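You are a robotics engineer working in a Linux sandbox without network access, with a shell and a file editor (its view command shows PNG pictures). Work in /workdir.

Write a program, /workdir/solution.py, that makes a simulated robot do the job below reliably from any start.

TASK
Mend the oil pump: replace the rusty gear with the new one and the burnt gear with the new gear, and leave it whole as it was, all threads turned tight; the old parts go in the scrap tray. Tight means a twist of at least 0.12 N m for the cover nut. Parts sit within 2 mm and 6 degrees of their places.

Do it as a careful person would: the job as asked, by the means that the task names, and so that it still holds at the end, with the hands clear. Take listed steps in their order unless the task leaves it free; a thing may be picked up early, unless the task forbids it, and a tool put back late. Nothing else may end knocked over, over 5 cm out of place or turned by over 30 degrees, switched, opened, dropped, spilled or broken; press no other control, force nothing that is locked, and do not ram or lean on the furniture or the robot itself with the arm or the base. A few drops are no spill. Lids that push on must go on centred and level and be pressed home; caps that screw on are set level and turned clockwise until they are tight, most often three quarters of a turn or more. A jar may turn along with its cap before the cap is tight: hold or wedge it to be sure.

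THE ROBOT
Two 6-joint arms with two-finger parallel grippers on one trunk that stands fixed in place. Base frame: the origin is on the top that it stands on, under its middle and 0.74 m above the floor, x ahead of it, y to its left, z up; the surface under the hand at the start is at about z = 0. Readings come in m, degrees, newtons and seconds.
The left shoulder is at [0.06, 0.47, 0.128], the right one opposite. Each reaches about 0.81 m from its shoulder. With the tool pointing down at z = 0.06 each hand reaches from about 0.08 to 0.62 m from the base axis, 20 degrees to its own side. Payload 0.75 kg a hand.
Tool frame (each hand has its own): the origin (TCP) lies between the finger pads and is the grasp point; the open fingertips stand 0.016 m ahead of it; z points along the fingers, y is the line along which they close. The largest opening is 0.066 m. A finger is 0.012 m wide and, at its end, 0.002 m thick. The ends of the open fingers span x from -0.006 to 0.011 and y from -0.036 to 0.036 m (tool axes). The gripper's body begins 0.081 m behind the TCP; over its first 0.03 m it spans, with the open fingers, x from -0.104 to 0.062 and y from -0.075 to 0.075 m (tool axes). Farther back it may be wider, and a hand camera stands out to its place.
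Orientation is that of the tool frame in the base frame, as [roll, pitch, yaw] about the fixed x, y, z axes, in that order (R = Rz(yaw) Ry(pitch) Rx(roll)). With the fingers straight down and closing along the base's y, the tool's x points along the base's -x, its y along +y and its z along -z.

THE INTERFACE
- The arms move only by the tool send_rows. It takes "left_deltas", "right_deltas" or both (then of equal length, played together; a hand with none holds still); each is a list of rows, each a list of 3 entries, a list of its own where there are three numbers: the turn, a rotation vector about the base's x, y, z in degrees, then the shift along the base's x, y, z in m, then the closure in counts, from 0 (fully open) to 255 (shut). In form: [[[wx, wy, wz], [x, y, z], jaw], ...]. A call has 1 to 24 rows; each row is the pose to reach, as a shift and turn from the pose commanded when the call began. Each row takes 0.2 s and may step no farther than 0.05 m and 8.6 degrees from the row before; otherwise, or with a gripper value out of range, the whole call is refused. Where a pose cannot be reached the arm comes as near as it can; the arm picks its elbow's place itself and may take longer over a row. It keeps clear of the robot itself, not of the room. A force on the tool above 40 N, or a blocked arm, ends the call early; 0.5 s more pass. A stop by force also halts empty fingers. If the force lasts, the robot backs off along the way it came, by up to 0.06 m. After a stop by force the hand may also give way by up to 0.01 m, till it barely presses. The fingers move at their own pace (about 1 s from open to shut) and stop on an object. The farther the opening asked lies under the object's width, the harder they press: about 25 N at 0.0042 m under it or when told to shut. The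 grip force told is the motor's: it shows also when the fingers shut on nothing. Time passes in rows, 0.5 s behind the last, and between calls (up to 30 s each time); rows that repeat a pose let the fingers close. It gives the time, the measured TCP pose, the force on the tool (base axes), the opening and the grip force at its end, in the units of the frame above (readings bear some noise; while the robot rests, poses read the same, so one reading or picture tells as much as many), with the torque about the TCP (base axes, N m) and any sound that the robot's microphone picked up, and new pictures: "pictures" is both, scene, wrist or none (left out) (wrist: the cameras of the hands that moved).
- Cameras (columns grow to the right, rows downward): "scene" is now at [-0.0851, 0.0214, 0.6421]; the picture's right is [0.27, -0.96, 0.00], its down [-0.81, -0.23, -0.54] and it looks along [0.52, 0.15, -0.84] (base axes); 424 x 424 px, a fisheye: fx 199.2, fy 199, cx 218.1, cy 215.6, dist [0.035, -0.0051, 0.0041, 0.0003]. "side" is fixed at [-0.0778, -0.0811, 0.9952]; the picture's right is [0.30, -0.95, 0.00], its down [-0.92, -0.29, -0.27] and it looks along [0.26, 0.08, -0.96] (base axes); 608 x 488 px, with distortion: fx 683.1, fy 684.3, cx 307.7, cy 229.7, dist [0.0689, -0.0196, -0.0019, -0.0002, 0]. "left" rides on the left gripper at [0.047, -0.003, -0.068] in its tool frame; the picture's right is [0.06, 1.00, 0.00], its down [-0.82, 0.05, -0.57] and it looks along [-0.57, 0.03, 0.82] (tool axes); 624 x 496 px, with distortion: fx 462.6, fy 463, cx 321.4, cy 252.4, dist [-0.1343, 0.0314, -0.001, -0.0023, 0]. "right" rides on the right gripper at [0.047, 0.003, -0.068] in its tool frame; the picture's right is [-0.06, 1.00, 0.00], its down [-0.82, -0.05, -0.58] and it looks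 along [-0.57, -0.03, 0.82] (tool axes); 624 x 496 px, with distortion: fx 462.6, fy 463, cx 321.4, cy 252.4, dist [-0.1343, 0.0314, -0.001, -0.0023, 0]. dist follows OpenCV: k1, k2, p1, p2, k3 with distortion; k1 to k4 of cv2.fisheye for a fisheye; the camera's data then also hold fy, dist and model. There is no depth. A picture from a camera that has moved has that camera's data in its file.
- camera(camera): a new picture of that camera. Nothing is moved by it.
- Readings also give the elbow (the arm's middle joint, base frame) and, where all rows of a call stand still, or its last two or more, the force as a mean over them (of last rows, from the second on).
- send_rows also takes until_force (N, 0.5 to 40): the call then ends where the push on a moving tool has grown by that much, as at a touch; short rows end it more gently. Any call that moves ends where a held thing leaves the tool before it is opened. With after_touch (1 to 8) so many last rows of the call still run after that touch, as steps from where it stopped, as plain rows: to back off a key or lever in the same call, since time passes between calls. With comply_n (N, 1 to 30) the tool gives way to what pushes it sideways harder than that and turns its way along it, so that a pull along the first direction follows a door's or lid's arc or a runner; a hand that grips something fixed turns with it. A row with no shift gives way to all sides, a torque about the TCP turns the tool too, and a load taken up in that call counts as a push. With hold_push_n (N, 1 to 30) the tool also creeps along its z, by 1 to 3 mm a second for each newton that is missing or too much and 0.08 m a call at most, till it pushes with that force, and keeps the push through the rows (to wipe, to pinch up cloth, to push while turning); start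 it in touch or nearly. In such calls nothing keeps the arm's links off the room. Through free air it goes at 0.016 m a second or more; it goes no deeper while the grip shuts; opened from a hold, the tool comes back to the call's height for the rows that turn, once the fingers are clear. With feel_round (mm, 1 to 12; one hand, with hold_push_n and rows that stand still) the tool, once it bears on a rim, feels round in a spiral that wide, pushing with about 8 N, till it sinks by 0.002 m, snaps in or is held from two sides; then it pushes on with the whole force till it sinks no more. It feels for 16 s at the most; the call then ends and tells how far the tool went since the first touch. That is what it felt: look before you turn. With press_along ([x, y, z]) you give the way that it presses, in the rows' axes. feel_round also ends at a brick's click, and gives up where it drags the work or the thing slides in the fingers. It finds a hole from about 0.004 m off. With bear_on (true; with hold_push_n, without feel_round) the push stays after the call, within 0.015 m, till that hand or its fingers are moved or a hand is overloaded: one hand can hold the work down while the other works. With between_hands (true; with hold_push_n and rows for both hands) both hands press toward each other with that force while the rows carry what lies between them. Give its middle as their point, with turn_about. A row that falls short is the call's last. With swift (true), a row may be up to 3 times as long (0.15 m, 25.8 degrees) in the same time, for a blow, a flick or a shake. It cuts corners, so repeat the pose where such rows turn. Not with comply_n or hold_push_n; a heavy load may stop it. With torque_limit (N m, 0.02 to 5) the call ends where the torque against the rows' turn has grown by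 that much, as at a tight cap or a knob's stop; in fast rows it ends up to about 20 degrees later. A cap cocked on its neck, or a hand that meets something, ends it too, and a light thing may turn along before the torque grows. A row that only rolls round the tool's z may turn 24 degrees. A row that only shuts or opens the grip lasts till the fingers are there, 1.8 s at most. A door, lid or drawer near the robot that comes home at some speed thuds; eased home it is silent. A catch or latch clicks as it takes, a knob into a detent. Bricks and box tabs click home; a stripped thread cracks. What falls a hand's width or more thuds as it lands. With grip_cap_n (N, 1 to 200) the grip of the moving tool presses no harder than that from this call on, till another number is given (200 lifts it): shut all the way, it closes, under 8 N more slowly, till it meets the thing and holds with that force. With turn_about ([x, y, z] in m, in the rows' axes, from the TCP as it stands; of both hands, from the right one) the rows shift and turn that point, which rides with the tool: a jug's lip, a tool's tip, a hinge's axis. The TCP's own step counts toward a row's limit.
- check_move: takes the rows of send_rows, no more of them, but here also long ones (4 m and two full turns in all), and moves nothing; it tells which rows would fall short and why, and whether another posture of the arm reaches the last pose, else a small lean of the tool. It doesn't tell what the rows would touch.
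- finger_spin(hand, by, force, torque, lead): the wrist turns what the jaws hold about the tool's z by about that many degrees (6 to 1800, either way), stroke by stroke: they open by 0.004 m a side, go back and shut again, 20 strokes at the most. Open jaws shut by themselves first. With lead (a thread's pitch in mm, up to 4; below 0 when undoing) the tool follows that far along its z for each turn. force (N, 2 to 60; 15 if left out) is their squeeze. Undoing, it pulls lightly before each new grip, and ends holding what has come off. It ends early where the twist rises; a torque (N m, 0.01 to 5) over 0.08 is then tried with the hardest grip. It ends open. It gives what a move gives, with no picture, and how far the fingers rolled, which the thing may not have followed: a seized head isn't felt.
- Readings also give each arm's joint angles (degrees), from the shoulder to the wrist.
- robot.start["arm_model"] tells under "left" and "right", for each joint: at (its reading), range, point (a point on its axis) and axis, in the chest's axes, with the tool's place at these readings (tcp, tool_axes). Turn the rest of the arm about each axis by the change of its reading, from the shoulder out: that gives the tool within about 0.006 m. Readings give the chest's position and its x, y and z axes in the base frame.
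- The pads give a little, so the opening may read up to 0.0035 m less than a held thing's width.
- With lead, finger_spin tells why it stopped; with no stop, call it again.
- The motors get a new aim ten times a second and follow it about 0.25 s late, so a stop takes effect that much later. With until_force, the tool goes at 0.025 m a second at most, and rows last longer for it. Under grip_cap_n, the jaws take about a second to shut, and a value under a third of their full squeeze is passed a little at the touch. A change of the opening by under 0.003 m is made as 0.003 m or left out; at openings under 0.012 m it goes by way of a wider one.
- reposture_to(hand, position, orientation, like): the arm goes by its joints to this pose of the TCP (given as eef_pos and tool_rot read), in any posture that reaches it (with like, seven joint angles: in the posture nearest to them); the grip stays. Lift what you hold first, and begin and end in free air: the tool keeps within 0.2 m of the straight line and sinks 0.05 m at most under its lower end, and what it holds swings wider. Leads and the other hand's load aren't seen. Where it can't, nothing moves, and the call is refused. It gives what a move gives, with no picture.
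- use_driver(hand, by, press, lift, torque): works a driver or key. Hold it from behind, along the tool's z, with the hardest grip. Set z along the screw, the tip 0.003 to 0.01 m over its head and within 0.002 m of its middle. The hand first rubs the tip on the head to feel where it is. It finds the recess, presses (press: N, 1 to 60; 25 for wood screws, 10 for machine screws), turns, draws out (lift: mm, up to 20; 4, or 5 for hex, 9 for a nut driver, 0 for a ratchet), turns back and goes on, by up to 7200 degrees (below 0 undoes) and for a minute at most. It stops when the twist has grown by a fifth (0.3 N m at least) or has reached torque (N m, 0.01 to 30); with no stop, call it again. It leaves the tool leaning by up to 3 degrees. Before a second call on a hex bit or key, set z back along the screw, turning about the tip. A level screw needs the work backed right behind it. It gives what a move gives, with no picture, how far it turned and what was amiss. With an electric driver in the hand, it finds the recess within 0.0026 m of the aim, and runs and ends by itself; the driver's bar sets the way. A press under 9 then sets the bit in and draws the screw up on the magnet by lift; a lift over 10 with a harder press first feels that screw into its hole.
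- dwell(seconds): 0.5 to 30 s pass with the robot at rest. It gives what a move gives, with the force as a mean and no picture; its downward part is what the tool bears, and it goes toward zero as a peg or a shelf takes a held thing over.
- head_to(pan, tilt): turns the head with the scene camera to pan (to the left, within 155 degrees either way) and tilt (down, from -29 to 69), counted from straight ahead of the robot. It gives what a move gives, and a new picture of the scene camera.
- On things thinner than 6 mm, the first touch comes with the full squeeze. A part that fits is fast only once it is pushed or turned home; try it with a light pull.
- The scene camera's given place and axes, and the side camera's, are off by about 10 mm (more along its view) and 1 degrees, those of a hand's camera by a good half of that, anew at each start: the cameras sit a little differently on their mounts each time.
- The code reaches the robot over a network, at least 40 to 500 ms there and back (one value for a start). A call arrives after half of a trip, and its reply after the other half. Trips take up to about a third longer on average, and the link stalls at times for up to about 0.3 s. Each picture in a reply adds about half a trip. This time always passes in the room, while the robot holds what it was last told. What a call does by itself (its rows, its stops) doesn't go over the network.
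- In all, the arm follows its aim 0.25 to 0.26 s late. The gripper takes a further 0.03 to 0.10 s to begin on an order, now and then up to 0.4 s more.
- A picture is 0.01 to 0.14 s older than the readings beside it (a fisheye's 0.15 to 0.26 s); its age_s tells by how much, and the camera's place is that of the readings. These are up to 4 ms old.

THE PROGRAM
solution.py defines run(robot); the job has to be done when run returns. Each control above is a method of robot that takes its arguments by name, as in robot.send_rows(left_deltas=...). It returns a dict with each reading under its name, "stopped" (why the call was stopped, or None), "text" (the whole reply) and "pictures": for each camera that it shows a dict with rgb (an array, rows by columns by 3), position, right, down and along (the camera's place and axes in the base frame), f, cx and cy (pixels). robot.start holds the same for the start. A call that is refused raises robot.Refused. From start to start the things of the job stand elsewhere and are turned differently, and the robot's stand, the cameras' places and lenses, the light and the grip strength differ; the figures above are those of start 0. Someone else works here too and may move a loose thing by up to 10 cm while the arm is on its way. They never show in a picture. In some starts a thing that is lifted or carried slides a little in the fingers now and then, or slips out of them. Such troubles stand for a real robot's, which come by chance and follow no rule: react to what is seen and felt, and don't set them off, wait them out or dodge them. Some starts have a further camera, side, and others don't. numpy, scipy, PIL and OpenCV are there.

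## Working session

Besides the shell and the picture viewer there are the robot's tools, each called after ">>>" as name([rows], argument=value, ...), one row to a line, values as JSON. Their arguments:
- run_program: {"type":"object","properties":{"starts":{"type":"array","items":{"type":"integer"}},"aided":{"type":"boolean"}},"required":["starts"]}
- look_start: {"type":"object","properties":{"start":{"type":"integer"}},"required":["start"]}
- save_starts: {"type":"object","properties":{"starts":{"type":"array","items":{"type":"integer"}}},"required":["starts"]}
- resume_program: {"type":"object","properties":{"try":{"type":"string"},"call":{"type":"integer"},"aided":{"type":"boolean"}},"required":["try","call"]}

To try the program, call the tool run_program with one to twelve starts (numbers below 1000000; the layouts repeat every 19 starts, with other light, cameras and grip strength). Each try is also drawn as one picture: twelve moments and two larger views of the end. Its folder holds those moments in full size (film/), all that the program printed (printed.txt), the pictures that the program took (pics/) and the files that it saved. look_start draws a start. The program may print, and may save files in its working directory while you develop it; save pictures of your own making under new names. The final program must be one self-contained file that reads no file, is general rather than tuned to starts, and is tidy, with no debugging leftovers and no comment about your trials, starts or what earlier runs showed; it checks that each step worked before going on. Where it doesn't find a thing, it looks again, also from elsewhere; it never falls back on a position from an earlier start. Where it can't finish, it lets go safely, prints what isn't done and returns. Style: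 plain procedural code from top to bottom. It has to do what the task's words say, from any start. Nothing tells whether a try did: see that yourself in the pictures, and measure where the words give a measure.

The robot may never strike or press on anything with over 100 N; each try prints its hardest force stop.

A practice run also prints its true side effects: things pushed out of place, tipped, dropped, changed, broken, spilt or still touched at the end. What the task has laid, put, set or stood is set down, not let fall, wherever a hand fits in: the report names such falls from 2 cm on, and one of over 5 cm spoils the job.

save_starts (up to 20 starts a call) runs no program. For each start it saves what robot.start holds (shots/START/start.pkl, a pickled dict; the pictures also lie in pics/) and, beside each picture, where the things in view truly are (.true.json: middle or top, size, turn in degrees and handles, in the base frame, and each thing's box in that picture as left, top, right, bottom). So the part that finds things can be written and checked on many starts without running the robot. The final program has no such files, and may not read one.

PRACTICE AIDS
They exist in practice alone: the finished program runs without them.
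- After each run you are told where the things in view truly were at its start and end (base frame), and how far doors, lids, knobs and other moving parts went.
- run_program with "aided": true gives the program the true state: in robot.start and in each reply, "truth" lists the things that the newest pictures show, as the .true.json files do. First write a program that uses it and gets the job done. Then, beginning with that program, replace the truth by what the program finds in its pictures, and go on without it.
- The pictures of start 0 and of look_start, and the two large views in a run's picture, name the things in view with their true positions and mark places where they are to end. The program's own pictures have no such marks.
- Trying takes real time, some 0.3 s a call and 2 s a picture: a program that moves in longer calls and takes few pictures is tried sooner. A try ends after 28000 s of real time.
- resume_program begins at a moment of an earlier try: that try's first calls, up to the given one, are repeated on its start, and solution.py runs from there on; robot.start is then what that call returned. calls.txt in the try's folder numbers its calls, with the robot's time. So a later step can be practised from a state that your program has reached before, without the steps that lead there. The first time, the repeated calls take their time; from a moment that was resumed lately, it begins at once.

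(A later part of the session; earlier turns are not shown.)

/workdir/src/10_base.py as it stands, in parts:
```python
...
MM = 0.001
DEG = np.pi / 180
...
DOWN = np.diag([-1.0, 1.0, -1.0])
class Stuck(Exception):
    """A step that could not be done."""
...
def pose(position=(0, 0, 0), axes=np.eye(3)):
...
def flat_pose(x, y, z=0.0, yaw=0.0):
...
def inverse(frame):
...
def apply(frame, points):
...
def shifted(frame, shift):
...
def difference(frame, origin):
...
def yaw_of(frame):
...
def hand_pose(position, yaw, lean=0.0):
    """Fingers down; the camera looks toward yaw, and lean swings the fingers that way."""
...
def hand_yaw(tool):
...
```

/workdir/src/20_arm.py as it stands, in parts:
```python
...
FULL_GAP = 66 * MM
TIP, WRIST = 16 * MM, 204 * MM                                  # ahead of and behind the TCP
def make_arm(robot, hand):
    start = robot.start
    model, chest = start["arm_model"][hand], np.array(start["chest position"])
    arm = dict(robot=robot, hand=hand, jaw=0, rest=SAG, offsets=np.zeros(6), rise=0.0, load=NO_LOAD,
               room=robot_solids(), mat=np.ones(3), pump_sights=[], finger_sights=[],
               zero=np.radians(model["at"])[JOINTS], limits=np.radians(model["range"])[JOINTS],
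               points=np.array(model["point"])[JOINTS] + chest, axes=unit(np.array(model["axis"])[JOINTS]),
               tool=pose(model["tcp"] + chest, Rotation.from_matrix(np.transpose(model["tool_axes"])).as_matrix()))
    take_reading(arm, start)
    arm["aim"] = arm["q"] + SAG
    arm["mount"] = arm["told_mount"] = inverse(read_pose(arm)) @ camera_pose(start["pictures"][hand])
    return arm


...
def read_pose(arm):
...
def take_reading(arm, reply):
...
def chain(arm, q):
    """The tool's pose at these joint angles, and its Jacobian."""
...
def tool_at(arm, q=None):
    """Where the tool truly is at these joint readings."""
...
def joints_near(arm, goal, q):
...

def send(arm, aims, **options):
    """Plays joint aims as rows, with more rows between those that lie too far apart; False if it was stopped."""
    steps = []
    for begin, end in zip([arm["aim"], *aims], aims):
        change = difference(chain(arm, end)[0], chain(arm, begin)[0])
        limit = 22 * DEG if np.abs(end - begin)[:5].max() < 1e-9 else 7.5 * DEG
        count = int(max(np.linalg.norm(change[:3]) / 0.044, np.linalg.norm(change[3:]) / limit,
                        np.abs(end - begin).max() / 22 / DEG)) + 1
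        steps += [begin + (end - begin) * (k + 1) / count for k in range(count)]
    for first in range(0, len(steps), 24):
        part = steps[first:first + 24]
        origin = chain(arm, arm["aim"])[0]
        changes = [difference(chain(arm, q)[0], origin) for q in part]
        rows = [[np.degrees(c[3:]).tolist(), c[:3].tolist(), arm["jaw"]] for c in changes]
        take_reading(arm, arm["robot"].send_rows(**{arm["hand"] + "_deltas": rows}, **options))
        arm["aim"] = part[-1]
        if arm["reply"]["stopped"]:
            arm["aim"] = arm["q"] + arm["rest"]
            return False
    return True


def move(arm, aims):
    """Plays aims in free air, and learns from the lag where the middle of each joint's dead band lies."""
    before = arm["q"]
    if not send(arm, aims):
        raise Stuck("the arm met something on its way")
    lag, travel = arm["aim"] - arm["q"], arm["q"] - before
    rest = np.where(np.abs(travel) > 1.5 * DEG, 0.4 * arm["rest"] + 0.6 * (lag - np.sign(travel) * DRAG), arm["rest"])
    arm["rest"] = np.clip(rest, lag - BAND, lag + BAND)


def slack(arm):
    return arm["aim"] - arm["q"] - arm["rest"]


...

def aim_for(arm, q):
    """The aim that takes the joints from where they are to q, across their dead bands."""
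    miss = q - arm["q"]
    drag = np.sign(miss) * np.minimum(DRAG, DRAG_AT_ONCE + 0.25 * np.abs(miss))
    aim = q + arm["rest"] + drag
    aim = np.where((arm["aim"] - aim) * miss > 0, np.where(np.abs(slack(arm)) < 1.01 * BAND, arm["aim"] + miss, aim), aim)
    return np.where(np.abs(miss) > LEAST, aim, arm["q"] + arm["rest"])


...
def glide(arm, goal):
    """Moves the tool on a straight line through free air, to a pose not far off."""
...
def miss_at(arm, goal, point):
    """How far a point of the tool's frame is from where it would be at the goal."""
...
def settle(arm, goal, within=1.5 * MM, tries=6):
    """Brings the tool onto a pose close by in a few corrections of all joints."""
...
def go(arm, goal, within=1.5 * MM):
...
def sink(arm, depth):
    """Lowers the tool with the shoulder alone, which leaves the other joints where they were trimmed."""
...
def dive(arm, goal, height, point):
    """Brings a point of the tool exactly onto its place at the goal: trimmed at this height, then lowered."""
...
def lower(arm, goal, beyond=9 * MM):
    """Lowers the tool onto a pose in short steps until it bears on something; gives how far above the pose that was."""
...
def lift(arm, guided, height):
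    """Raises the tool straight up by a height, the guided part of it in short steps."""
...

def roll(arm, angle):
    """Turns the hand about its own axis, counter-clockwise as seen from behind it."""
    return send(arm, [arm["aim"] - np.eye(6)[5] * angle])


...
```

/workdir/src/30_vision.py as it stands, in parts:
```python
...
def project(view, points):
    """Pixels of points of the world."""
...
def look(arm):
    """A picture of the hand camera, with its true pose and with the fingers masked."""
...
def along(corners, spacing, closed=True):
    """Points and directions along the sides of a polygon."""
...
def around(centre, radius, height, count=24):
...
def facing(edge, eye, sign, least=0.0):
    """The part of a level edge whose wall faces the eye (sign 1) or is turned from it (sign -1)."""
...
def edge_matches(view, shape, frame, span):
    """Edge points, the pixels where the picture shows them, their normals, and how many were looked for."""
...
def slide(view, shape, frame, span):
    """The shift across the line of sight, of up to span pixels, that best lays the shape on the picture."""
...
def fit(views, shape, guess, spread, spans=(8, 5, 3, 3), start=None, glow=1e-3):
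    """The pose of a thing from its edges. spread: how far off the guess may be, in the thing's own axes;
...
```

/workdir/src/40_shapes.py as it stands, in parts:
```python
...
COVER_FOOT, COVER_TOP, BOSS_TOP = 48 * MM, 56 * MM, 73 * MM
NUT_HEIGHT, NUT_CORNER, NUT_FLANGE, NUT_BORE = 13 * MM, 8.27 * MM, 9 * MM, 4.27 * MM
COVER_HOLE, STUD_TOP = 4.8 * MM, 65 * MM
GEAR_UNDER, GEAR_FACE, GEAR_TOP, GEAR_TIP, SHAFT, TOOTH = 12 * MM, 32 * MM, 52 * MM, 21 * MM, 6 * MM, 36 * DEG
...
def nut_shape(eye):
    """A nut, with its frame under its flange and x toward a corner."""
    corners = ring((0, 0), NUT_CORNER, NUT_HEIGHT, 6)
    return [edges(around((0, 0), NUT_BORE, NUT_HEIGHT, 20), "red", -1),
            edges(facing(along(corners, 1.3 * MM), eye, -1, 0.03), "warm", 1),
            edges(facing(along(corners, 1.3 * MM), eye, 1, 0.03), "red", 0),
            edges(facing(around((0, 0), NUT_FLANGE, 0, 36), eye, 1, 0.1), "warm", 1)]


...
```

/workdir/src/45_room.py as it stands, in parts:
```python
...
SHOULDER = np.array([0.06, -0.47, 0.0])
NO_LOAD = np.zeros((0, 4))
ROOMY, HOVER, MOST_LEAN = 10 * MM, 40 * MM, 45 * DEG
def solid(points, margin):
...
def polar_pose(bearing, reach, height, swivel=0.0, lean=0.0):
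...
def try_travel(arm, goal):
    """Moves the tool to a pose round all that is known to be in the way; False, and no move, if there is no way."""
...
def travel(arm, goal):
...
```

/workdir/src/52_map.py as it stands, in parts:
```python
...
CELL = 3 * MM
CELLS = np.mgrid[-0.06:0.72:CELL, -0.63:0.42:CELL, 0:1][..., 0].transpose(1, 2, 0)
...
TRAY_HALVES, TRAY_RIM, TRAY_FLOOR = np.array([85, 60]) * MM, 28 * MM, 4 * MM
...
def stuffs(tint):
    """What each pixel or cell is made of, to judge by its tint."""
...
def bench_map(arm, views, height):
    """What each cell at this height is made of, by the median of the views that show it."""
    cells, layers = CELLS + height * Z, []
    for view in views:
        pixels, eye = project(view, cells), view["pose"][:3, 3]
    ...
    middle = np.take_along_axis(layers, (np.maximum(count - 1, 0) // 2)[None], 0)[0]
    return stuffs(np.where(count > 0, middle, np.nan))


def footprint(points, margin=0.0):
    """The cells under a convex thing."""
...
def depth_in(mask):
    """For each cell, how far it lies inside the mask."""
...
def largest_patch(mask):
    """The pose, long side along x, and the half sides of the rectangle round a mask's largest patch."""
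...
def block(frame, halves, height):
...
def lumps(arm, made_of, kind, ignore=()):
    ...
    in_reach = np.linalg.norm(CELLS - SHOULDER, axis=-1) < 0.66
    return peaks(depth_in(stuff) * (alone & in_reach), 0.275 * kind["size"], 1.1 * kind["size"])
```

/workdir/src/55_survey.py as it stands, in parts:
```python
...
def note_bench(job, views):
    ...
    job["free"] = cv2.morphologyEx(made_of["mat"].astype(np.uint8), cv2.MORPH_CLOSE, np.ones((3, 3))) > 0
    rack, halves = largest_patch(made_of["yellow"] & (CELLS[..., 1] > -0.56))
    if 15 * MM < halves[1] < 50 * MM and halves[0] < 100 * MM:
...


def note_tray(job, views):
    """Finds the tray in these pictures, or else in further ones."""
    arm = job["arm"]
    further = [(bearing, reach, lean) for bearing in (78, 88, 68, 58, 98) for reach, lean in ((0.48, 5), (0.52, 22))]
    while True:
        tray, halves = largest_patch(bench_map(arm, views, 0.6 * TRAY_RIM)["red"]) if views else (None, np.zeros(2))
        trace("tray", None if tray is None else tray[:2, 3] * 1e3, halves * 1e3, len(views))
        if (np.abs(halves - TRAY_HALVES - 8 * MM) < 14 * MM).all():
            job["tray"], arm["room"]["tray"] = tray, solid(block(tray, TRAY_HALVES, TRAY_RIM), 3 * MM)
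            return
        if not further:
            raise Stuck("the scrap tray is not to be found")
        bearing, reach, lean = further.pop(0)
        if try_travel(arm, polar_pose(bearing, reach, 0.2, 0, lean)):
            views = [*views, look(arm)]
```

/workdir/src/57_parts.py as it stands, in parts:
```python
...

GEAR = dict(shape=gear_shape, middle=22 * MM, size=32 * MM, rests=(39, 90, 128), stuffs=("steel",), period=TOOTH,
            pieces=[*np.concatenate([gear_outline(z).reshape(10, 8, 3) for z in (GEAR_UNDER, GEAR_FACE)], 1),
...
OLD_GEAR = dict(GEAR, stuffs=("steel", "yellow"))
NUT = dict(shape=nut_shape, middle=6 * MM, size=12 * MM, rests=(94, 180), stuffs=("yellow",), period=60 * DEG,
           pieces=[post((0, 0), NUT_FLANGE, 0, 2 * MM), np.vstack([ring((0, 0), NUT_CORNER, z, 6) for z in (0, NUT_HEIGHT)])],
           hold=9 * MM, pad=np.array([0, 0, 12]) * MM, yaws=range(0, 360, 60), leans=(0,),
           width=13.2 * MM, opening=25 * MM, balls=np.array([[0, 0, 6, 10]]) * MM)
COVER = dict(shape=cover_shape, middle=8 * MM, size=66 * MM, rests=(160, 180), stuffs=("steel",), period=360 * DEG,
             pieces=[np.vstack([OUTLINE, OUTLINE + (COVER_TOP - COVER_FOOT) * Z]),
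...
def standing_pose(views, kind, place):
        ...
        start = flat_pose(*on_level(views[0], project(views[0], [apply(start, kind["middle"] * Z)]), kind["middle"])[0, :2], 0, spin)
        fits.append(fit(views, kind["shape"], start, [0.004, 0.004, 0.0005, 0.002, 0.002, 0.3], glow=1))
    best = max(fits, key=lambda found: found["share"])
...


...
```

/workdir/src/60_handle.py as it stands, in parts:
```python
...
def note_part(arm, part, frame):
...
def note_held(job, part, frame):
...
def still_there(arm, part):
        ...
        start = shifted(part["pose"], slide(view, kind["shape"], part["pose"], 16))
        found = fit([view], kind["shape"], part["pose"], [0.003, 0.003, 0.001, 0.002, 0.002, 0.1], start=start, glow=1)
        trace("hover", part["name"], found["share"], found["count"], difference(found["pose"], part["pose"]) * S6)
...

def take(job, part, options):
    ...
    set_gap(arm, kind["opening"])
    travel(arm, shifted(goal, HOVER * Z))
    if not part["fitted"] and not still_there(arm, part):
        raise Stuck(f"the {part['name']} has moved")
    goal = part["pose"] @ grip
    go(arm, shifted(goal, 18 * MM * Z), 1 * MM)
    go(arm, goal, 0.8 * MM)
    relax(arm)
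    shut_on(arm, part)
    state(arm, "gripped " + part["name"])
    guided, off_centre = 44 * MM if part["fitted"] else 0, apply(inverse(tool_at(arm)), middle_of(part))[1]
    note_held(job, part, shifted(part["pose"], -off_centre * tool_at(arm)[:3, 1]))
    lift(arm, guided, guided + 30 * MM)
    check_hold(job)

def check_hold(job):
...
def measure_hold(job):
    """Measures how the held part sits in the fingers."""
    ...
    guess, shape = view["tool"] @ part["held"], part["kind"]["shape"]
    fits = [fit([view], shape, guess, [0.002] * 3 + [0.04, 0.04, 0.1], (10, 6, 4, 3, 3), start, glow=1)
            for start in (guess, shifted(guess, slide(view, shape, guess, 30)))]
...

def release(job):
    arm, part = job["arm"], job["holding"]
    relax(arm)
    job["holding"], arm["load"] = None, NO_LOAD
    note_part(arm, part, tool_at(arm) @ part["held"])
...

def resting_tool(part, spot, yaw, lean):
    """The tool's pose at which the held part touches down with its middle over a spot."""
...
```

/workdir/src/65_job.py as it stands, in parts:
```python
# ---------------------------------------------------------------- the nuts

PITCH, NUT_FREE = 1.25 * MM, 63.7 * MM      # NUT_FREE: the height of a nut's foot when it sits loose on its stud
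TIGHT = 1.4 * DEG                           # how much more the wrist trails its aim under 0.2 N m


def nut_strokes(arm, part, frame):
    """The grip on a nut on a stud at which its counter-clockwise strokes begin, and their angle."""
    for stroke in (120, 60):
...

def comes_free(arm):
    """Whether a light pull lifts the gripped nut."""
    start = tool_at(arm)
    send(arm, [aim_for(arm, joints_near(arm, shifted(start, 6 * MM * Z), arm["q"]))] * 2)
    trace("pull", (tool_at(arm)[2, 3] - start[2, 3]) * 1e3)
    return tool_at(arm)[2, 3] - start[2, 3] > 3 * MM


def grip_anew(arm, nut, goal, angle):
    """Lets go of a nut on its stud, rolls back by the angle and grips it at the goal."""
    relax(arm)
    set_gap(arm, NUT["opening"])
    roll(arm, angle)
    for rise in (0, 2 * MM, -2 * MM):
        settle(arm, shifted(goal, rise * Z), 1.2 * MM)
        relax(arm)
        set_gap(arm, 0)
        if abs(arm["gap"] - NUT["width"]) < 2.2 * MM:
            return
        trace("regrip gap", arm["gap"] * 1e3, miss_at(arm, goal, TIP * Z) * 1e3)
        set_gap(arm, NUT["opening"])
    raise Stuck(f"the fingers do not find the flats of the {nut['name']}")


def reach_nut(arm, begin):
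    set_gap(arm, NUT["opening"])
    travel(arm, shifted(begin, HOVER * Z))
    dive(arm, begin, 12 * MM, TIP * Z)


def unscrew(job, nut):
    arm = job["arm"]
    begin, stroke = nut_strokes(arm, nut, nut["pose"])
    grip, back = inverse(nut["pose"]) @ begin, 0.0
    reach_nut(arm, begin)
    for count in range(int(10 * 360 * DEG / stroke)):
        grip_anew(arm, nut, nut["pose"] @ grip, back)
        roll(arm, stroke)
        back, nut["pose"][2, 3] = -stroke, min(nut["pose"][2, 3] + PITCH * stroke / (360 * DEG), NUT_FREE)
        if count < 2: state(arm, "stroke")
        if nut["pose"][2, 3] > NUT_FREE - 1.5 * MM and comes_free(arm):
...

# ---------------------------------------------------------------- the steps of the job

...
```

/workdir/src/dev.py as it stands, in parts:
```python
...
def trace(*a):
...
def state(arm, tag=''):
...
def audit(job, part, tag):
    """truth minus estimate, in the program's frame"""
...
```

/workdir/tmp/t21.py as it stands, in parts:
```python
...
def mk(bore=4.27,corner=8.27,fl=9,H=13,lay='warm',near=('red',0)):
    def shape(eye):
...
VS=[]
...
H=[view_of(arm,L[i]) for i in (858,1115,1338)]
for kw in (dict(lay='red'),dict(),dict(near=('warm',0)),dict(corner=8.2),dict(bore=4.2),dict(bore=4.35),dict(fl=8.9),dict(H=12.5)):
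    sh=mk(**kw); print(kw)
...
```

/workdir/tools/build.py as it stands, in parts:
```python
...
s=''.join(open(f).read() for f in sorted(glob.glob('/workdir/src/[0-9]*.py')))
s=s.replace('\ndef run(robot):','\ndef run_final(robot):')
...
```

```bash
cd /workdir && cat > tmp/t22.py <<'E'
exec(open('/workdir/tmp/t21.py').read().split('for kw in')[0])
P=[]
sh=mk()
for V,g in VS: P.append(max((fit(V,sh,g@flat_pose(0,0,0,s*DEG),[.003,.003,.003,.002,.002,.3],glow=1) for s in (0,20,40)),key=lambda f:f['count'])['pose'])
# residual per edge group
for kw in (dict(),dict(bore=4.3,corner=8.2,fl=8.9,H=12.8),dict(bore=4.3,corner=8.17,fl=8.85,H=13),dict(bore=4.33,corner=8.2,fl=8.9,H=13)):
    sh=mk(**kw); print(kw)
    for (V,g),p,v in zip(VS,P,H):
        f=fit(V,sh,p,[.003,.003,.003,.002,.002,.3]); o=[]
        for k in range(4):
            m=[]
            for w in V:
                pts,px,n,_=edge_matches(w,lambda e:sh(e)[k:k+1],f['pose'],3); m+=list(((project(w,apply(f['pose'],pts))-px)*n).sum(1))
            o.append(np.median(m))
        f1=fit(V[-1:],sh,f['pose'],[.003,.003,.003,.002,.002,.3],glow=1); f2=fit(V[-1:],sh,f['pose'],[.003,.003,.003,.002,.002,.3],glow=.1)
        g=v['tool']@pose((0,0,.0205),DOWN)
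        hs=[max((fit([v],sh,g,[.002,.002,.002,.02,.02,.1],(10,6,4,3,3),st,glow=gl) for st in (g,shifted(g,slide(v,sh,g,30)))),key=lambda f:f['count']) for gl in (1,.1)]
        print('  res',np.array(o),'z %.2f | single dz %.2f %.2f | hand'%(f['pose'][2,3]*1e3,(f1['pose'][2,3]-f['pose'][2,3])*1e3,(f2['pose'][2,3]-f['pose'][2,3])*1e3),[((inverse(v['tool'])@h['pose'])[:3,3]*1e3,round(h['share'],2)) for h in hs])
E
python3 tmp/t22.py
```

```text
{}
  res [0.07 0.24 0.35 0.73] z 0.10 | single dz -1.53 -1.33 | hand [(array([-0.2 , -0.2 , 22.94]), 0.95), (array([ 0.61, -0.12, 21.09]), 0.9)]
  res [0.01 0.16 0.48 0.49] z -0.83 | single dz -1.81 -1.21 | hand [(array([-0.54, -0.25, 22.75]), 0.76), (array([-0.55, -0.27, 22.83]), 0.78)]
  res [0.13 0.29 0.43 0.53] z 0.24 | single dz -2.10 -1.82 | hand [(array([-0.68, -0.07, 21.75]), 0.83), (array([-0.25, -0.01, 20.73]), 0.83)]
{'bore': 4.3, 'corner': 8.2, 'fl': 8.9, 'H': 12.8}
  res [ 0.19 -0.02  0.27  0.35] z 0.42 | single dz 0.37 -0.44 | hand [(array([ 0.41, -0.13, 21.58]), 0.98), (array([ 1.01, -0.07, 20.19]), 0.93)]
  res [ 0.11 -0.01  0.3   0.11] z -0.52 | single dz 0.13 -0.33 | hand [(array([-0.49, -0.18, 22.53]), 0.82), (array([-0.09, -0.15, 21.73]), 0.8)]
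  res [0.19 0.13 0.24 0.18] z 0.51 | single dz -0.09 -0.91 | hand [(array([-0.45, -0.07, 21.37]), 0.81), (array([ 0.06,  0.02, 20.15]), 0.83)]
{'bore': 4.3, 'corner': 8.17, 'fl': 8.85, 'H': 13}
  res [ 0.2  -0.07  0.16  0.33] z 0.28 | single dz 0.53 -0.26 | hand [(array([ 0.46, -0.13, 21.61]), 0.98), (array([ 1.04, -0.06, 20.25]), 0.95)]
  res [ 0.14 -0.08  0.18  0.02] z -0.67 | single dz 0.35 -0.13 | hand [(array([-0.44, -0.17, 22.55]), 0.83), (array([-0.08, -0.15, 21.82]), 0.78)]
  res [0.2  0.06 0.14 0.12] z 0.33 | single dz 0.10 -0.67 | hand [(array([-0.45, -0.07, 21.5 ]), 0.8), (array([ 0.07,  0.01, 20.28]), 0.81)]
{'bore': 4.33, 'corner': 8.2, 'fl': 8.9, 'H': 13}
  res [ 0.28 -0.    0.23  0.45] z 0.19 | single dz 0.43 -0.65 | hand [(array([ 0.42, -0.13, 21.66]), 0.98), (array([ 0.89, -0.08, 20.56]), 0.95)]
  res [ 0.22 -0.02  0.29  0.19] z -0.74 | single dz 0.13 -0.53 | hand [(array([-0.52, -0.18, 22.67]), 0.83), (array([-0.2 , -0.14, 22.02]), 0.78)]
  res [0.37 0.14 0.24 0.3 ] z 0.29 | single dz -0.12 -1.11 | hand [(array([-0.55, -0.09, 21.68]), 0.8), (array([-0.1 , -0.01, 20.62]), 0.81)]
```

```bash
cd /workdir && cat > tools/ed.py <<'E'
def sub(f,a,b):
    f='/workdir/src/'+f; s=open(f).read(); assert s.count(a)==1,(f,a,s.count(a)); open(f,'w').write(s.replace(a,b))
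def cut(f,a,b,new):
    """replace from marker a up to (not including) marker b (None: the end)"""
    f='/workdir/src/'+f; s=open(f).read(); assert s.count(a)==1,(f,a,s.count(a)); i=s.index(a); j=len(s) if b is None else s.index(b,i+1); open(f,'w').write(s[:i]+new+s[j:])
E
python3 - <<'E'
exec(open('/workdir/tools/ed.py').read())
sub('40_shapes.py','13 * MM, 8.27 * MM, 9 * MM, 4.27 * MM','13 * MM, 8.18 * MM, 8.85 * MM, 4.28 * MM')
sub('40_shapes.py','''around((0, 0), NUT_BORE, NUT_HEIGHT, 20), "red", -1)''','''around((0, 0), NUT_BORE, NUT_HEIGHT, 24), "warm", -1)''')
sub('40_shapes.py','''facing(along(corners, 1.3 * MM), eye, -1''','''facing(along(corners, 1 * MM), eye, -1''')
sub('40_shapes.py','''facing(along(corners, 1.3 * MM), eye, 1''','''facing(along(corners, 1 * MM), eye, 1''')
sub('40_shapes.py','NUT_FLANGE, 0, 36)','NUT_FLANGE, 0, 48)')
sub('57_parts.py','stuffs=("steel",), period=TOOTH,','stuffs=("steel",), period=TOOTH, glow=1.0,')
sub('57_parts.py','period=60 * DEG,','period=60 * DEG, glow=0.15,')
sub('57_parts.py','period=360 * DEG,','period=360 * DEG, glow=0.5,')
sub('57_parts.py','hold=9 * MM','hold=9.5 * MM')
sub('57_parts.py','0.002, 0.002, 0.3], glow=1)','0.002, 0.002, 0.3], glow=kind["glow"])')
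sub('60_handle.py','start=start, glow=1)','start=start, glow=kind["glow"])')
sub('60_handle.py','start, glow=1)','start, part["kind"]["glow"])')
sub('60_handle.py','[0.002] * 3 + [0.04, 0.04, 0.1]','[0.002, 0.002, 0.001, 0.04, 0.04, 0.1]')
cut('20_arm.py','def send(','def move(','''def send(arm, aims, gaps=None, **options):
    """Plays joint aims, each with its opening, as rows, with more rows between far ones; False if it was stopped."""
    steps = []
    for begin, end, gap in zip([arm["aim"], *aims], aims, gaps or [arm["asked"]] * len(aims)):
        change = difference(chain(arm, end)[0], chain(arm, begin)[0])
        limit = 22 * DEG if np.abs(end - begin)[:5].max() < 1e-9 else 7.5 * DEG
        count = int(max(np.linalg.norm(change[:3]) / 0.044, np.linalg.norm(change[3:]) / limit,
                        np.abs(end - begin).max() / 22 / DEG)) + 1
        steps += [(begin + (end - begin) * (k + 1) / count, min(gap, FULL_GAP)) for k in range(count)]
    for first in range(0, len(steps), 24):
        origin, rows = chain(arm, arm["aim"])[0], []
        for arm["aim"], arm["asked"] in steps[first:first + 24]:
            change = difference(chain(arm, arm["aim"])[0], origin)
            rows.append([np.degrees(change[3:]).tolist(), change[:3].tolist(), round(255 * (1 - arm["asked"] / FULL_GAP))])
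        take_reading(arm, arm["robot"].send_rows(**{arm["hand"] + "_deltas": rows}, **options))
        if arm["reply"]["stopped"]:
            arm["aim"] = idle(arm)
            return False
    return True


''')
sub('20_arm.py','''        for arm["aim"], arm["asked"] in steps[first:first + 24]:
            change = difference(chain(arm, arm["aim"])[0], origin)
            rows.append([np.degrees(change[3:]).tolist(), change[:3].tolist(), round(255 * (1 - arm["asked"] / FULL_GAP))])
        take_reading(arm, arm["robot"].send_rows(**{arm["hand"] + "_deltas": rows}, **options))
''','''        for aim, gap in steps[first:first + 24]:
            change = difference(chain(arm, aim)[0], origin)
            rows.append([np.degrees(change[3:]).tolist(), change[:3].tolist(), round(255 * (1 - gap / FULL_GAP))])
        take_reading(arm, arm["robot"].send_rows(**{arm["hand"] + "_deltas": rows}, **options))
        arm["aim"], arm["asked"] = aim, gap
''')
sub('20_arm.py','hand=hand, jaw=0,','hand=hand, asked=FULL_GAP,')
cut('20_arm.py','def slack(','def aim_for','''def idle(arm):
    """The aims in the middle of the joints' dead bands, at which the hand neither pushes nor creeps."""
    return arm["q"] + arm["rest"]


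def slack(arm):
    return arm["aim"] - idle(arm)


def relax(arm):
    send(arm, [idle(arm)])


''')
sub('20_arm.py','aim, arm["q"] + arm["rest"])','aim, idle(arm))')
cut('20_arm.py','def roll(',None,'''def rolled(aim, angle):
    """An aim with the hand turned about its own axis, counter-clockwise as seen from behind it."""
    return aim - np.eye(6)[5] * angle


def twist(arm):
    """The torque against a clockwise turn of the hand about its own axis."""
    return -read_pose(arm)[:3, 2] @ arm["reply"][arm["hand"] + "_moment"]


def set_gap(arm, gap):
    """Lets the arm relax, then opens or shuts the fingers."""
    send(arm, [idle(arm)] * 4, [arm["asked"]] * 2 + [gap] * 2)


''')
sub('60_handle.py','''    go(arm, goal, 0.8 * MM)
    relax(arm)
''','''    go(arm, goal, 0.8 * MM)
''')
sub('60_handle.py','''    relax(arm)
    job["holding"], arm["load"] = None, NO_LOAD''','''    job["holding"], arm["load"] = None, NO_LOAD''')
cut('65_job.py','# ---------------------------------------------------------------- the nuts','def nut_strokes','''# ---------------------------------------------------------------- the nuts

LEAD = 1.25 * MM / (360 * DEG)      # how far a nut rises as it turns
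NUT_FREE = 63.5 * MM                # the height of a nut's foot where it leaves the thread
TIGHT = 0.2                         # the twist, beyond that of a running nut, at which tightening ends


''')
cut('65_job.py','def comes_free','# ---------------------------------------------------------------- the steps','''def comes_free(arm):
    """Whether a light pull lifts the gripped nut."""
    start = tool_at(arm)
    for pull, least in ((6 * MM, 1 * MM), (10 * MM, 5.5 * MM)):
        send(arm, [aim_for(arm, joints_near(arm, shifted(start, pull * Z), arm["q"]))] * 2)
        trace("pull", (tool_at(arm)[2, 3] - start[2, 3]) * 1e3)
        if tool_at(arm)[2, 3] - start[2, 3] < least:
            return False
    return True


def turn_nut(arm, nut, angle):
    """Shuts the fingers on a nut on its stud and turns it counter-clockwise by the angle."""
    if arm["asked"]:
        send(arm, [idle(arm), idle(arm), rolled(idle(arm), angle)], [arm["asked"], 0, 0])
    else:
        send(arm, [rolled(arm["aim"], angle)])
    if not NUT["width"] - 3 * MM < arm["gap"] < 2 * NUT_FLANGE + 1 * MM:
        raise Stuck(f"the fingers are not on {nut['name']}")
    nut["pose"][2, 3] = np.clip(nut["pose"][2, 3] + LEAD * angle, COVER_TOP, NUT_FREE)


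def reach_nut(arm, goal):
    """Brings the open fingers round a nut on its stud: from above, or by rolling back if they are there."""
    if np.linalg.norm(miss_at(arm, goal, TIP * Z)) > 6 * MM:
        set_gap(arm, NUT["opening"])
        travel(arm, shifted(goal, HOVER * Z))
        return dive(arm, goal, 12 * MM, TIP * Z)
    back = rolled(idle(arm), arm["q"][5] - joints_near(arm, goal, arm["q"])[5])
    send(arm, [idle(arm)] * 3 + [back], [arm["asked"]] * 2 + [NUT["opening"]] * 2)
    if np.linalg.norm(miss_at(arm, goal, TIP * Z)) > 1.8 * MM:
        trace("  resettle", miss_at(arm, goal, TIP * Z) * 1e3)
        settle(arm, goal, 1.2 * MM)


def unscrew(job, nut):
    """Turns a nut off its stud and lifts it."""
    arm = job["arm"]
    begin, stroke = nut_strokes(arm, nut, nut["pose"])
    grip = inverse(nut["pose"]) @ begin
    for count in range(round(10 * 360 * DEG / stroke)):
        reach_nut(arm, nut["pose"] @ grip)
        turn_nut(arm, nut, stroke)
        if count < 1 or abs(arm["gap"] - NUT["width"]) > 1 * MM: state(arm, "stroke")
        if nut["pose"][2, 3] > NUT_FREE - 1 * MM:
            frame = pose(nut["pose"][:3, 3], tool_at(arm)[:3, :3] @ grip[:3, :3].T)
            held = inverse(tool_at(arm)) @ frame
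            if comes_free(arm):
                trace("free after", count + 1, held[:3, 3] * 1e3)
                note_held(job, nut, tool_at(arm) @ held)
                lift(arm, 0, 25 * MM)
                return check_hold(job)
    raise Stuck(f"{nut['name']} does not come off")


def start_nut(job, nut, seat):
    """Sets the held nut on its stud and turns it until the thread has caught."""
    arm = job["arm"]
    loose = shifted(seat, (NUT_FREE - COVER_TOP) * Z)
    begin, stroke = nut_strokes(arm, nut, loose)
    end = hand_pose(begin[:3, 3], hand_yaw(begin) + stroke)
    for _ in range(4):
        travel(arm, shifted(end, 25 * MM * Z))
        measure_hold(job)
        dive(arm, shifted(end, loose[:3, 3] - apply(end, nut["held"][:3, 3])), 5 * MM, nut["held"][:3, 3])
        sink(arm, 4 * MM)
        audit(job, nut, "on stud")
        frame = flat_pose(*loose[:2, 3], NUT_FREE - LEAD * stroke, yaw_of(tool_at(arm) @ nut["held"]))
        send(arm, [rolled(arm["aim"], -stroke)])
        check_hold(job)
        if not comes_free(arm):
            return release(job, frame)
        lift(arm, 0, 15 * MM)
    raise Stuck(f"{nut['name']} does not catch its thread")


def tighten(job, nut):
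    """Runs a nut down in long strokes, and in short steps near its seat, until the twist rises or the flats slip."""
    arm = job["arm"]
    begin, stroke = nut_strokes(arm, nut, nut["pose"])
    grip, running = inverse(nut["pose"]) @ hand_pose(begin[:3, 3], hand_yaw(begin) + stroke), []
    for count in range(round(10 * 360 * DEG / stroke)):
        reach_nut(arm, nut["pose"] @ grip)
        rest, narrowest = stroke, np.inf
        while rest > 1 * DEG:
            to_go = (nut["pose"][2, 3] - COVER_TOP) / LEAD
            step = np.clip(to_go - 30 * DEG, 5 * DEG, rest)
            turn_nut(arm, nut, -step)
            rest, narrowest = rest - step, min(narrowest, arm["gap"])
            rise = twist(arm) - np.median(running[:15] or [0.08])
            running.append(twist(arm))
            if rise > 0.06: trace("   twist", rise, arm["gap"] * 1e3)
            if rise > TIGHT or rise > TIGHT / 2 and arm["gap"] > narrowest + 0.6 * MM:
                trace("tight after", count, (stroke - rest) / DEG, "running", np.median(running[:15]))
                state(arm, "tight")
                if to_go - step > 360 * DEG:
                    unscrew(job, nut)
                    raise Stuck(f"{nut['name']} binds above its seat")
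                set_gap(arm, NUT["opening"])
                note_part(arm, nut, nut["pose"])
                return glide(arm, shifted(tool_at(arm), HOVER * Z))
    raise Stuck(f"{nut['name']} does not get tight")


''')
cut('60_handle.py','def release(','def resting_tool','''def release(job, seat=None):
    """Lets go of the held part: where it is, or fitted to the pump in a seat."""
    arm, part = job["arm"], job["holding"]
    job["holding"], arm["load"], part["fitted"] = None, NO_LOAD, seat is not None
    note_part(arm, part, tool_at(arm) @ part["held"] if seat is None else seat)
    set_gap(arm, part["kind"]["opening"])


''')
sub('65_job.py','''            release(job)
            part["fitted"] = True
            note_part(arm, part, seat)
''','''            release(job, seat)
''')
# bench outline
sub('52_map.py','''    return stuffs(np.where(count > 0, middle, np.nan))
''','''    made_of = stuffs(np.where(count > 0, middle, np.nan))
    mat = np.argwhere(depth_in(made_of["mat"]) > 12 * MM)
    on_mat = footprint(CELLS[tuple(mat.T)], 6 * MM) if len(mat) > 2 else count[..., 0] < 0
    return dict(made_of, seen=count[..., 0] > 0, on_mat=on_mat)
''')
sub('52_map.py','''(alone & in_reach)''','''(alone & in_reach & made_of["on_mat"])''')
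sub('55_survey.py','''made_of["yellow"] & (CELLS[..., 1] > -0.56)''','''made_of["yellow"] & made_of["on_mat"]''')
cut('55_survey.py','def note_tray',None,'''def note_tray(job, views):
    """Finds the tray in these pictures, or else in further ones; gives the area that things in it take up."""
    arm = job["arm"]
    likely = np.degrees(np.arctan2(*(job["tray"][:3, 3] - SHOULDER)[1::-1])) if "tray" in job else 78
    further = [(likely + swing, reach, lean) for swing in (0, 10, -10, -20, 20) for reach, lean in ((0.5, 8), (0.54, 22))]
    while True:
        red = bench_map(arm, views, 0.6 * TRAY_RIM)["red"] if views else np.zeros(CELLS.shape[:2], bool)
        tray, halves = largest_patch(red)
        trace("tray", None if tray is None else tray[:2, 3] * 1e3, halves * 1e3, len(views))
        if (np.abs(halves - TRAY_HALVES - 8 * MM) < 14 * MM).all():
            job["tray"], arm["room"]["tray"] = tray, solid(block(tray, TRAY_HALVES, TRAY_RIM), 3 * MM)
            filled = footprint(block(tray, TRAY_HALVES - 8 * MM, 0)) & ~red
            return cv2.morphologyEx(filled.astype(np.uint8), cv2.MORPH_OPEN, np.ones((6, 6))).sum() * CELL ** 2
        if not further:
            raise Stuck("the scrap tray is not to be found")
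        bearing, reach, lean = further.pop(0)
        if try_travel(arm, polar_pose(bearing, reach, 0.2, 0, lean)):
            views = [*views, look(arm)]


def tray_in_place(job):
    """Whether a picture from just above the tray shows its red where it is noted, and not beside that."""
    made_of = bench_map(job["arm"], [look(job["arm"])], 0.6 * TRAY_RIM)
    inside = footprint(block(job["tray"], TRAY_HALVES - 12 * MM, 0)) & made_of["seen"]
    outside = ~footprint(block(job["tray"], TRAY_HALVES + 28 * MM, 0))
    trace("tray check", inside.sum(), (made_of["red"] & inside).sum(), (made_of["red"] & outside).sum(), made_of["red"].sum())
    return (made_of["mat"] & inside).sum() <= 0.15 * inside.sum() and (made_of["red"] & outside).sum() <= 0.1 * made_of["red"].sum() + 20


''')
sub('65_job.py','''    travel(arm, shifted(goal, HOVER * Z))
    check_hold(job)
    go(arm, shifted(goal, 10 * MM * Z))
    height = lower(arm, goal)
    trace("in tray", height * 1e3)
    release(job)
    glide(arm, shifted(tool_at(arm), HOVER * Z))
''','''    travel(arm, shifted(goal, HOVER * Z))
    check_hold(job)
    if not tray_in_place(job):
        note_tray(job, [])
        raise Stuck("the scrap tray has moved")
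    go(arm, shifted(goal, 10 * MM * Z))
    height = lower(arm, goal)
    trace("in tray", height * 1e3)
    release(job)
    glide(arm, shifted(tool_at(arm), HOVER * Z))
    filled = note_tray(job, [])
    trace("filled", filled * 1e6)
''')
E
python3 tools/build.py exp/full.py
```

```text
(no output)
```

>>> run_program(starts=[0,6,8,12], aided=true)

```text
start 0: the program ran to its end; ended at 1210 s after 1009 calls; force stops 0; side effects: op gear0 is still touched; picture: runs/020_start0/film.png
truly, at the start (base frame, m): new gear middle [0.151, -0.031, 0.026], turned 170.0 degrees; new gear middle [0.433, -0.229, 0.02], turned 92.0 degrees; pump cover middle [0.286, -0.02, 0.061], turned -90.0 degrees; cover nut middle [0.25, 0.027, 0.063], turned -90.0 degrees; cover nut middle [0.25, -0.067, 0.063], turned -90.0 degrees; cover nut middle [0.322, -0.02, 0.063], turned -90.0 degrees; scrap tray top [0.248, 0.192, 0.004], turned -53.0 degrees; leaflet middle [0.513, 0.06, 0.133], turned -95.0 degrees; gear rack middle [0.344, -0.24, 0.01], turned -90.0 degrees; scrap tray middle [0.248, 0.192, 0.014], turned -53.0 degrees; spanner middle [0.55, -0.42, 0.004], turned -30.0 degrees
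truly, at the end (base frame, m): new gear middle [0.281, -0.037, 0.083], turned 147.0 degrees; new gear middle [0.28, -0.001, 0.042], turned -51.0 degrees; pump cover middle [0.122, -0.181, 0.013], turned -101.0 degrees; cover nut middle [0.269, -0.147, 0.007], turned -130.0 degrees; cover nut middle [0.17, -0.092, 0.007], turned -111.0 degrees; cover nut middle [0.217, -0.148, 0.007], turned 9.0 degrees; rusty gear middle [0.233, 0.226, 0.027], turned -151.0 degrees; burnt gear middle [0.272, 0.171, 0.027], turned -72.0 degrees; scrap tray top [0.248, 0.192, 0.004], turned -53.0 degrees; gear rack middle [0.344, -0.24, 0.01], turned -90.0 degrees; leaflet middle [0.513, 0.06, 0.133], turned -95.0 degrees; scrap tray middle [0.248, 0.192, 0.014], turned -53.0 degrees
Trouble: the new gear 2 does not go in.
[665|665] TROUBLE None
[665|665] TEXT
Trouble: the new gear 2 does not go in.
[755|755] TROUBLE None
[755|755] TEXT
Trouble: the new gear 2 does not go in.
[849|849] TROUBLE None
[849|849] TEXT
Trouble: the new gear 2 does not go in.
[925|925] TROUBLE None
[925|925] TEXT
Trouble: the new gear 2 does not go in.
[1009|1009] TROUBLE None
[1009|1009] TEXT
Traceback (most recent call last):
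  File "solution.py", line 1886, in run
    try: main(robot)
         ~~~~^^^^^^^
  File "solution.py", line 1916, in main
    persist(job, *step)
    ~~~~~~~^^^^^^^^^^^^
  File "solution.py", line 1795, in persist
    raise Stuck("five attempts failed")
<run_path>.Stuck: five attempts failed

start 6: the program ran to its end; ended at 1312 s after 885 calls; force stops 0; side effects: none; picture: runs/020_start6/film.png
truly, at the start (base frame, m): new gear middle [0.079, -0.203, 0.026], turned -137.0 degrees; new gear middle [0.267, -0.335, 0.026], turned -165.0 degrees; pump cover middle [0.136, -0.07, 0.061], turned -90.0 degrees; cover nut middle [0.1, -0.023, 0.063], turned -90.0 degrees; cover nut middle [0.1, -0.117, 0.063], turned -90.0 degrees; cover nut middle [0.172, -0.07, 0.063], turned -90.0 degrees; scrap tray top [0.106, 0.203, 0.004], turned -100.0 degrees; spanner middle [0.4, -0.47, 0.004], turned -30.0 degrees; gear rack middle [0.195, -0.29, 0.01], turned -90.0 degrees; leaflet middle [0.366, -0.044, 0.133], turned -88.0 degrees; scrap tray middle [0.106, 0.203, 0.014], turned -100.0 degrees
truly, at the end (base frame, m): new gear middle [0.13, -0.088, 0.042], turned 180.0 degrees; new gear middle [0.13, -0.052, 0.042], turned -126.0 degrees; pump cover middle [0.135, -0.069, 0.061], turned -90.0 degrees; cover nut middle [0.1, -0.023, 0.063], turned 29.0 degrees; cover nut middle [0.1, -0.117, 0.063], turned 147.0 degrees; cover nut middle [0.172, -0.07, 0.063], turned 26.0 degrees; rusty gear middle [0.106, 0.242, 0.027], turned -127.0 degrees; burnt gear middle [0.099, 0.174, 0.027], turned -19.0 degrees; scrap tray top [0.106, 0.203, 0.004], turned -100.0 degrees; spanner middle [0.4, -0.47, 0.004], turned -30.0 degrees; gear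 rack middle [0.195, -0.29, 0.01], turned -90.0 degrees; scrap tray middle [0.106, 0.203, 0.014], turned -100.0 degrees
Trouble: there is no room to grip the nut 1.
[575|575] TROUBLE None
[575|575] TEXT
[885|885] DONE

start 8: the program ran to its end; ended at 947 s after 561 calls; force stops 3, the hardest at 64 N; side effects: op cover is still touched; picture: runs/020_start8/film.png
truly, at the start (base frame, m): new gear middle [0.078, -0.342, 0.026], turned -149.0 degrees; new gear middle [0.16, -0.298, 0.026], turned 150.0 degrees; pump cover middle [0.186, -0.07, 0.061], turned -90.0 degrees; cover nut middle [0.15, -0.023, 0.063], turned -90.0 degrees; cover nut middle [0.15, -0.117, 0.063], turned -90.0 degrees; cover nut middle [0.222, -0.07, 0.063], turned -90.0 degrees; scrap tray top [0.198, 0.153, 0.004], turned -104.0 degrees; spanner middle [0.45, -0.47, 0.004], turned -30.0 degrees; gear rack middle [0.245, -0.29, 0.01], turned -90.0 degrees; leaflet middle [0.431, -0.17, 0.133], turned -97.0 degrees; scrap tray middle [0.198, 0.153, 0.014], turned -104.0 degrees
truly, at the end (base frame, m): new gear middle [0.06, -0.321, 0.02], turned -115.0 degrees; new gear middle [0.18, -0.051, 0.042], turned -162.0 degrees; pump cover middle [0.054, -0.203, 0.013], turned -78.0 degrees; cover nut middle [0.068, -0.078, 0.007], turned 130.0 degrees; cover nut middle [0.295, -0.101, 0.007], turned -71.0 degrees; cover nut middle [0.067, -0.125, 0.007], turned -31.0 degrees; rusty gear middle [0.212, 0.193, 0.027], turned -138.0 degrees; burnt gear middle [0.19, 0.126, 0.027], turned -26.0 degrees; scrap tray top [0.198, 0.153, 0.004], turned -104.0 degrees; gear rack middle [0.245, -0.29, 0.01], turned -90.0 degrees; leaflet middle [0.431, -0.17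, 0.133], turned -97.0 degrees; scrap tray middle [0.198, 0.153, 0.014], turned -104.0 degrees
Trouble: the fingers shut to 0.0 mm instead of on the new gear 2.
[520|520] TROUBLE None
[520|520] TEXT
Trouble: the fingers shut to 0.0 mm instead of on the new gear 2.
[546|546] TROUBLE None
[546|546] TEXT
Trouble: the arm met something on its way.
[555|555] TROUBLE stopped in row 8 (right hand): the force on the tool passed its limit at 62 N (the readings are from after the stop); the commanded pose is now the measured one
[555|555] TEXT stops so far: 1, the hardest at 62 N / stopped in row 8 (right hand): the force on the tool passed its limit at 62 N (the readings are from after the stop); the commanded pose is now the measured one
Trouble: the arm met something on its way.
[558|558] TROUBLE stopped in row 2 (right hand): the force on the tool passed its limit at 48 N (the readings are from after the stop); the commanded pose is now the measured one
[558|558] TEXT stops so far: 2, the hardest at 62 N / stopped in row 2 (right hand): the force on the tool passed its limit at 48 N (the readings are from after the stop); the commanded pose is now the measured one
Trouble: the arm met something on its way.
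[561|561] TROUBLE stopped in row 2 (right hand): the force on the tool passed its limit at 64 N (the readings are from after the stop); the commanded pose is now the measured one
[561|561] TEXT stops so far: 3, the hardest at 64 N / stopped in row 2 (right hand): the force on the tool passed its limit at 64 N (the readings are from after the stop); the commanded pose is now the measured one
Traceback (most recent call last):
  File "solution.py", line 1886, in run
    try: main(robot)
         ~~~~^^^^^^^
  File "solution.py", line 1916, in main
    persist(job, *step)
    ~~~~~~~^^^^^^^^^^^^
  File "solution.py", line 1795, in persist
    raise Stuck("five attempts failed")
<run_path>.Stuck: five attempts failed

start 12: the program ran to its end; ended at 1689 s after 1261 calls; force stops 0; side effects: none; picture: runs/020_start12/film.png
truly, at the start (base frame, m): new gear middle [0.226, -0.318, 0.023], turned 83.0 degrees; new gear middle [0.104, -0.035, 0.026], turned -123.0 degrees; pump cover middle [0.236, -0.02, 0.061], turned -90.0 degrees; cover nut middle [0.2, 0.027, 0.063], turned -90.0 degrees; cover nut middle [0.2, -0.067, 0.063], turned -90.0 degrees; cover nut middle [0.272, -0.02, 0.063], turned -90.0 degrees; scrap tray top [0.142, 0.17, 0.004], turned -73.0 degrees; gear rack middle [0.295, -0.262, 0.01], turned -106.0 degrees; leaflet middle [0.472, 0.101, 0.133], turned -82.0 degrees; scrap tray middle [0.142, 0.17, 0.014], turned -73.0 degrees; spanner middle [0.5, -0.42, 0.004], turned -30.0 degrees
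truly, at the end (base frame, m): new gear middle [0.23, -0.002, 0.042], turned 161.0 degrees; new gear middle [0.23, -0.038, 0.042], turned -71.0 degrees; pump cover middle [0.236, -0.02, 0.061], turned -90.0 degrees; cover nut middle [0.2, 0.027, 0.063], turned 28.0 degrees; cover nut middle [0.2, -0.067, 0.063], turned -36.0 degrees; cover nut middle [0.367, -0.049, 0.008], turned -173.0 degrees; rusty gear middle [0.135, 0.211, 0.027], turned -126.0 degrees; burnt gear middle [0.154, 0.148, 0.027], turned -62.0 degrees; scrap tray top [0.142, 0.17, 0.004], turned -73.0 degrees; leaflet middle [0.472, 0.101, 0.133], turned -82.0 degrees; scrap tray middle [0.142, 0.17, 0.014], turned -73.0 degrees; gear rack middle [0.295, -0.262, 0.01], turned -106.0 degrees
Trouble: the arm met something on its way.
[440|440] TROUBLE stopped in row 1 (right hand): the held thing left the tool; the commanded pose is now the measured one
[440|440] TEXT stopped in row 1 (right hand): the held thing left the tool; the commanded pose is now the measured one
Trouble: the fingers are not on nut 3.
[1185|1185] TROUBLE None
[1185|1185] TEXT
Trouble: the fingers are not on nut 3.
[1209|1209] TROUBLE None
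[1209|1209] TEXT
Trouble: the fingers are not on nut 3.
[1230|1230] TROUBLE None
[1230|1230] TEXT
Trouble: the fingers are not on nut 3.
[1243|1243] TROUBLE None
[1243|1243] TEXT
Trouble: the fingers are not on nut 3.
[1261|1261] TROUBLE None
[1261|1261] TEXT
Traceback (most recent call last):
  File "solution.py", line 1886, in run
    try: main(robot)
         ~~~~^^^^^^^
  File "solution.py", line 1916, in main
    persist(job, *step)
    ~~~~~~~^^^^^^^^^^^^
  File "solution.py", line 1795, in persist
    raise Stuck("five attempts failed")
<run_path>.Stuck: five attempts failed
```

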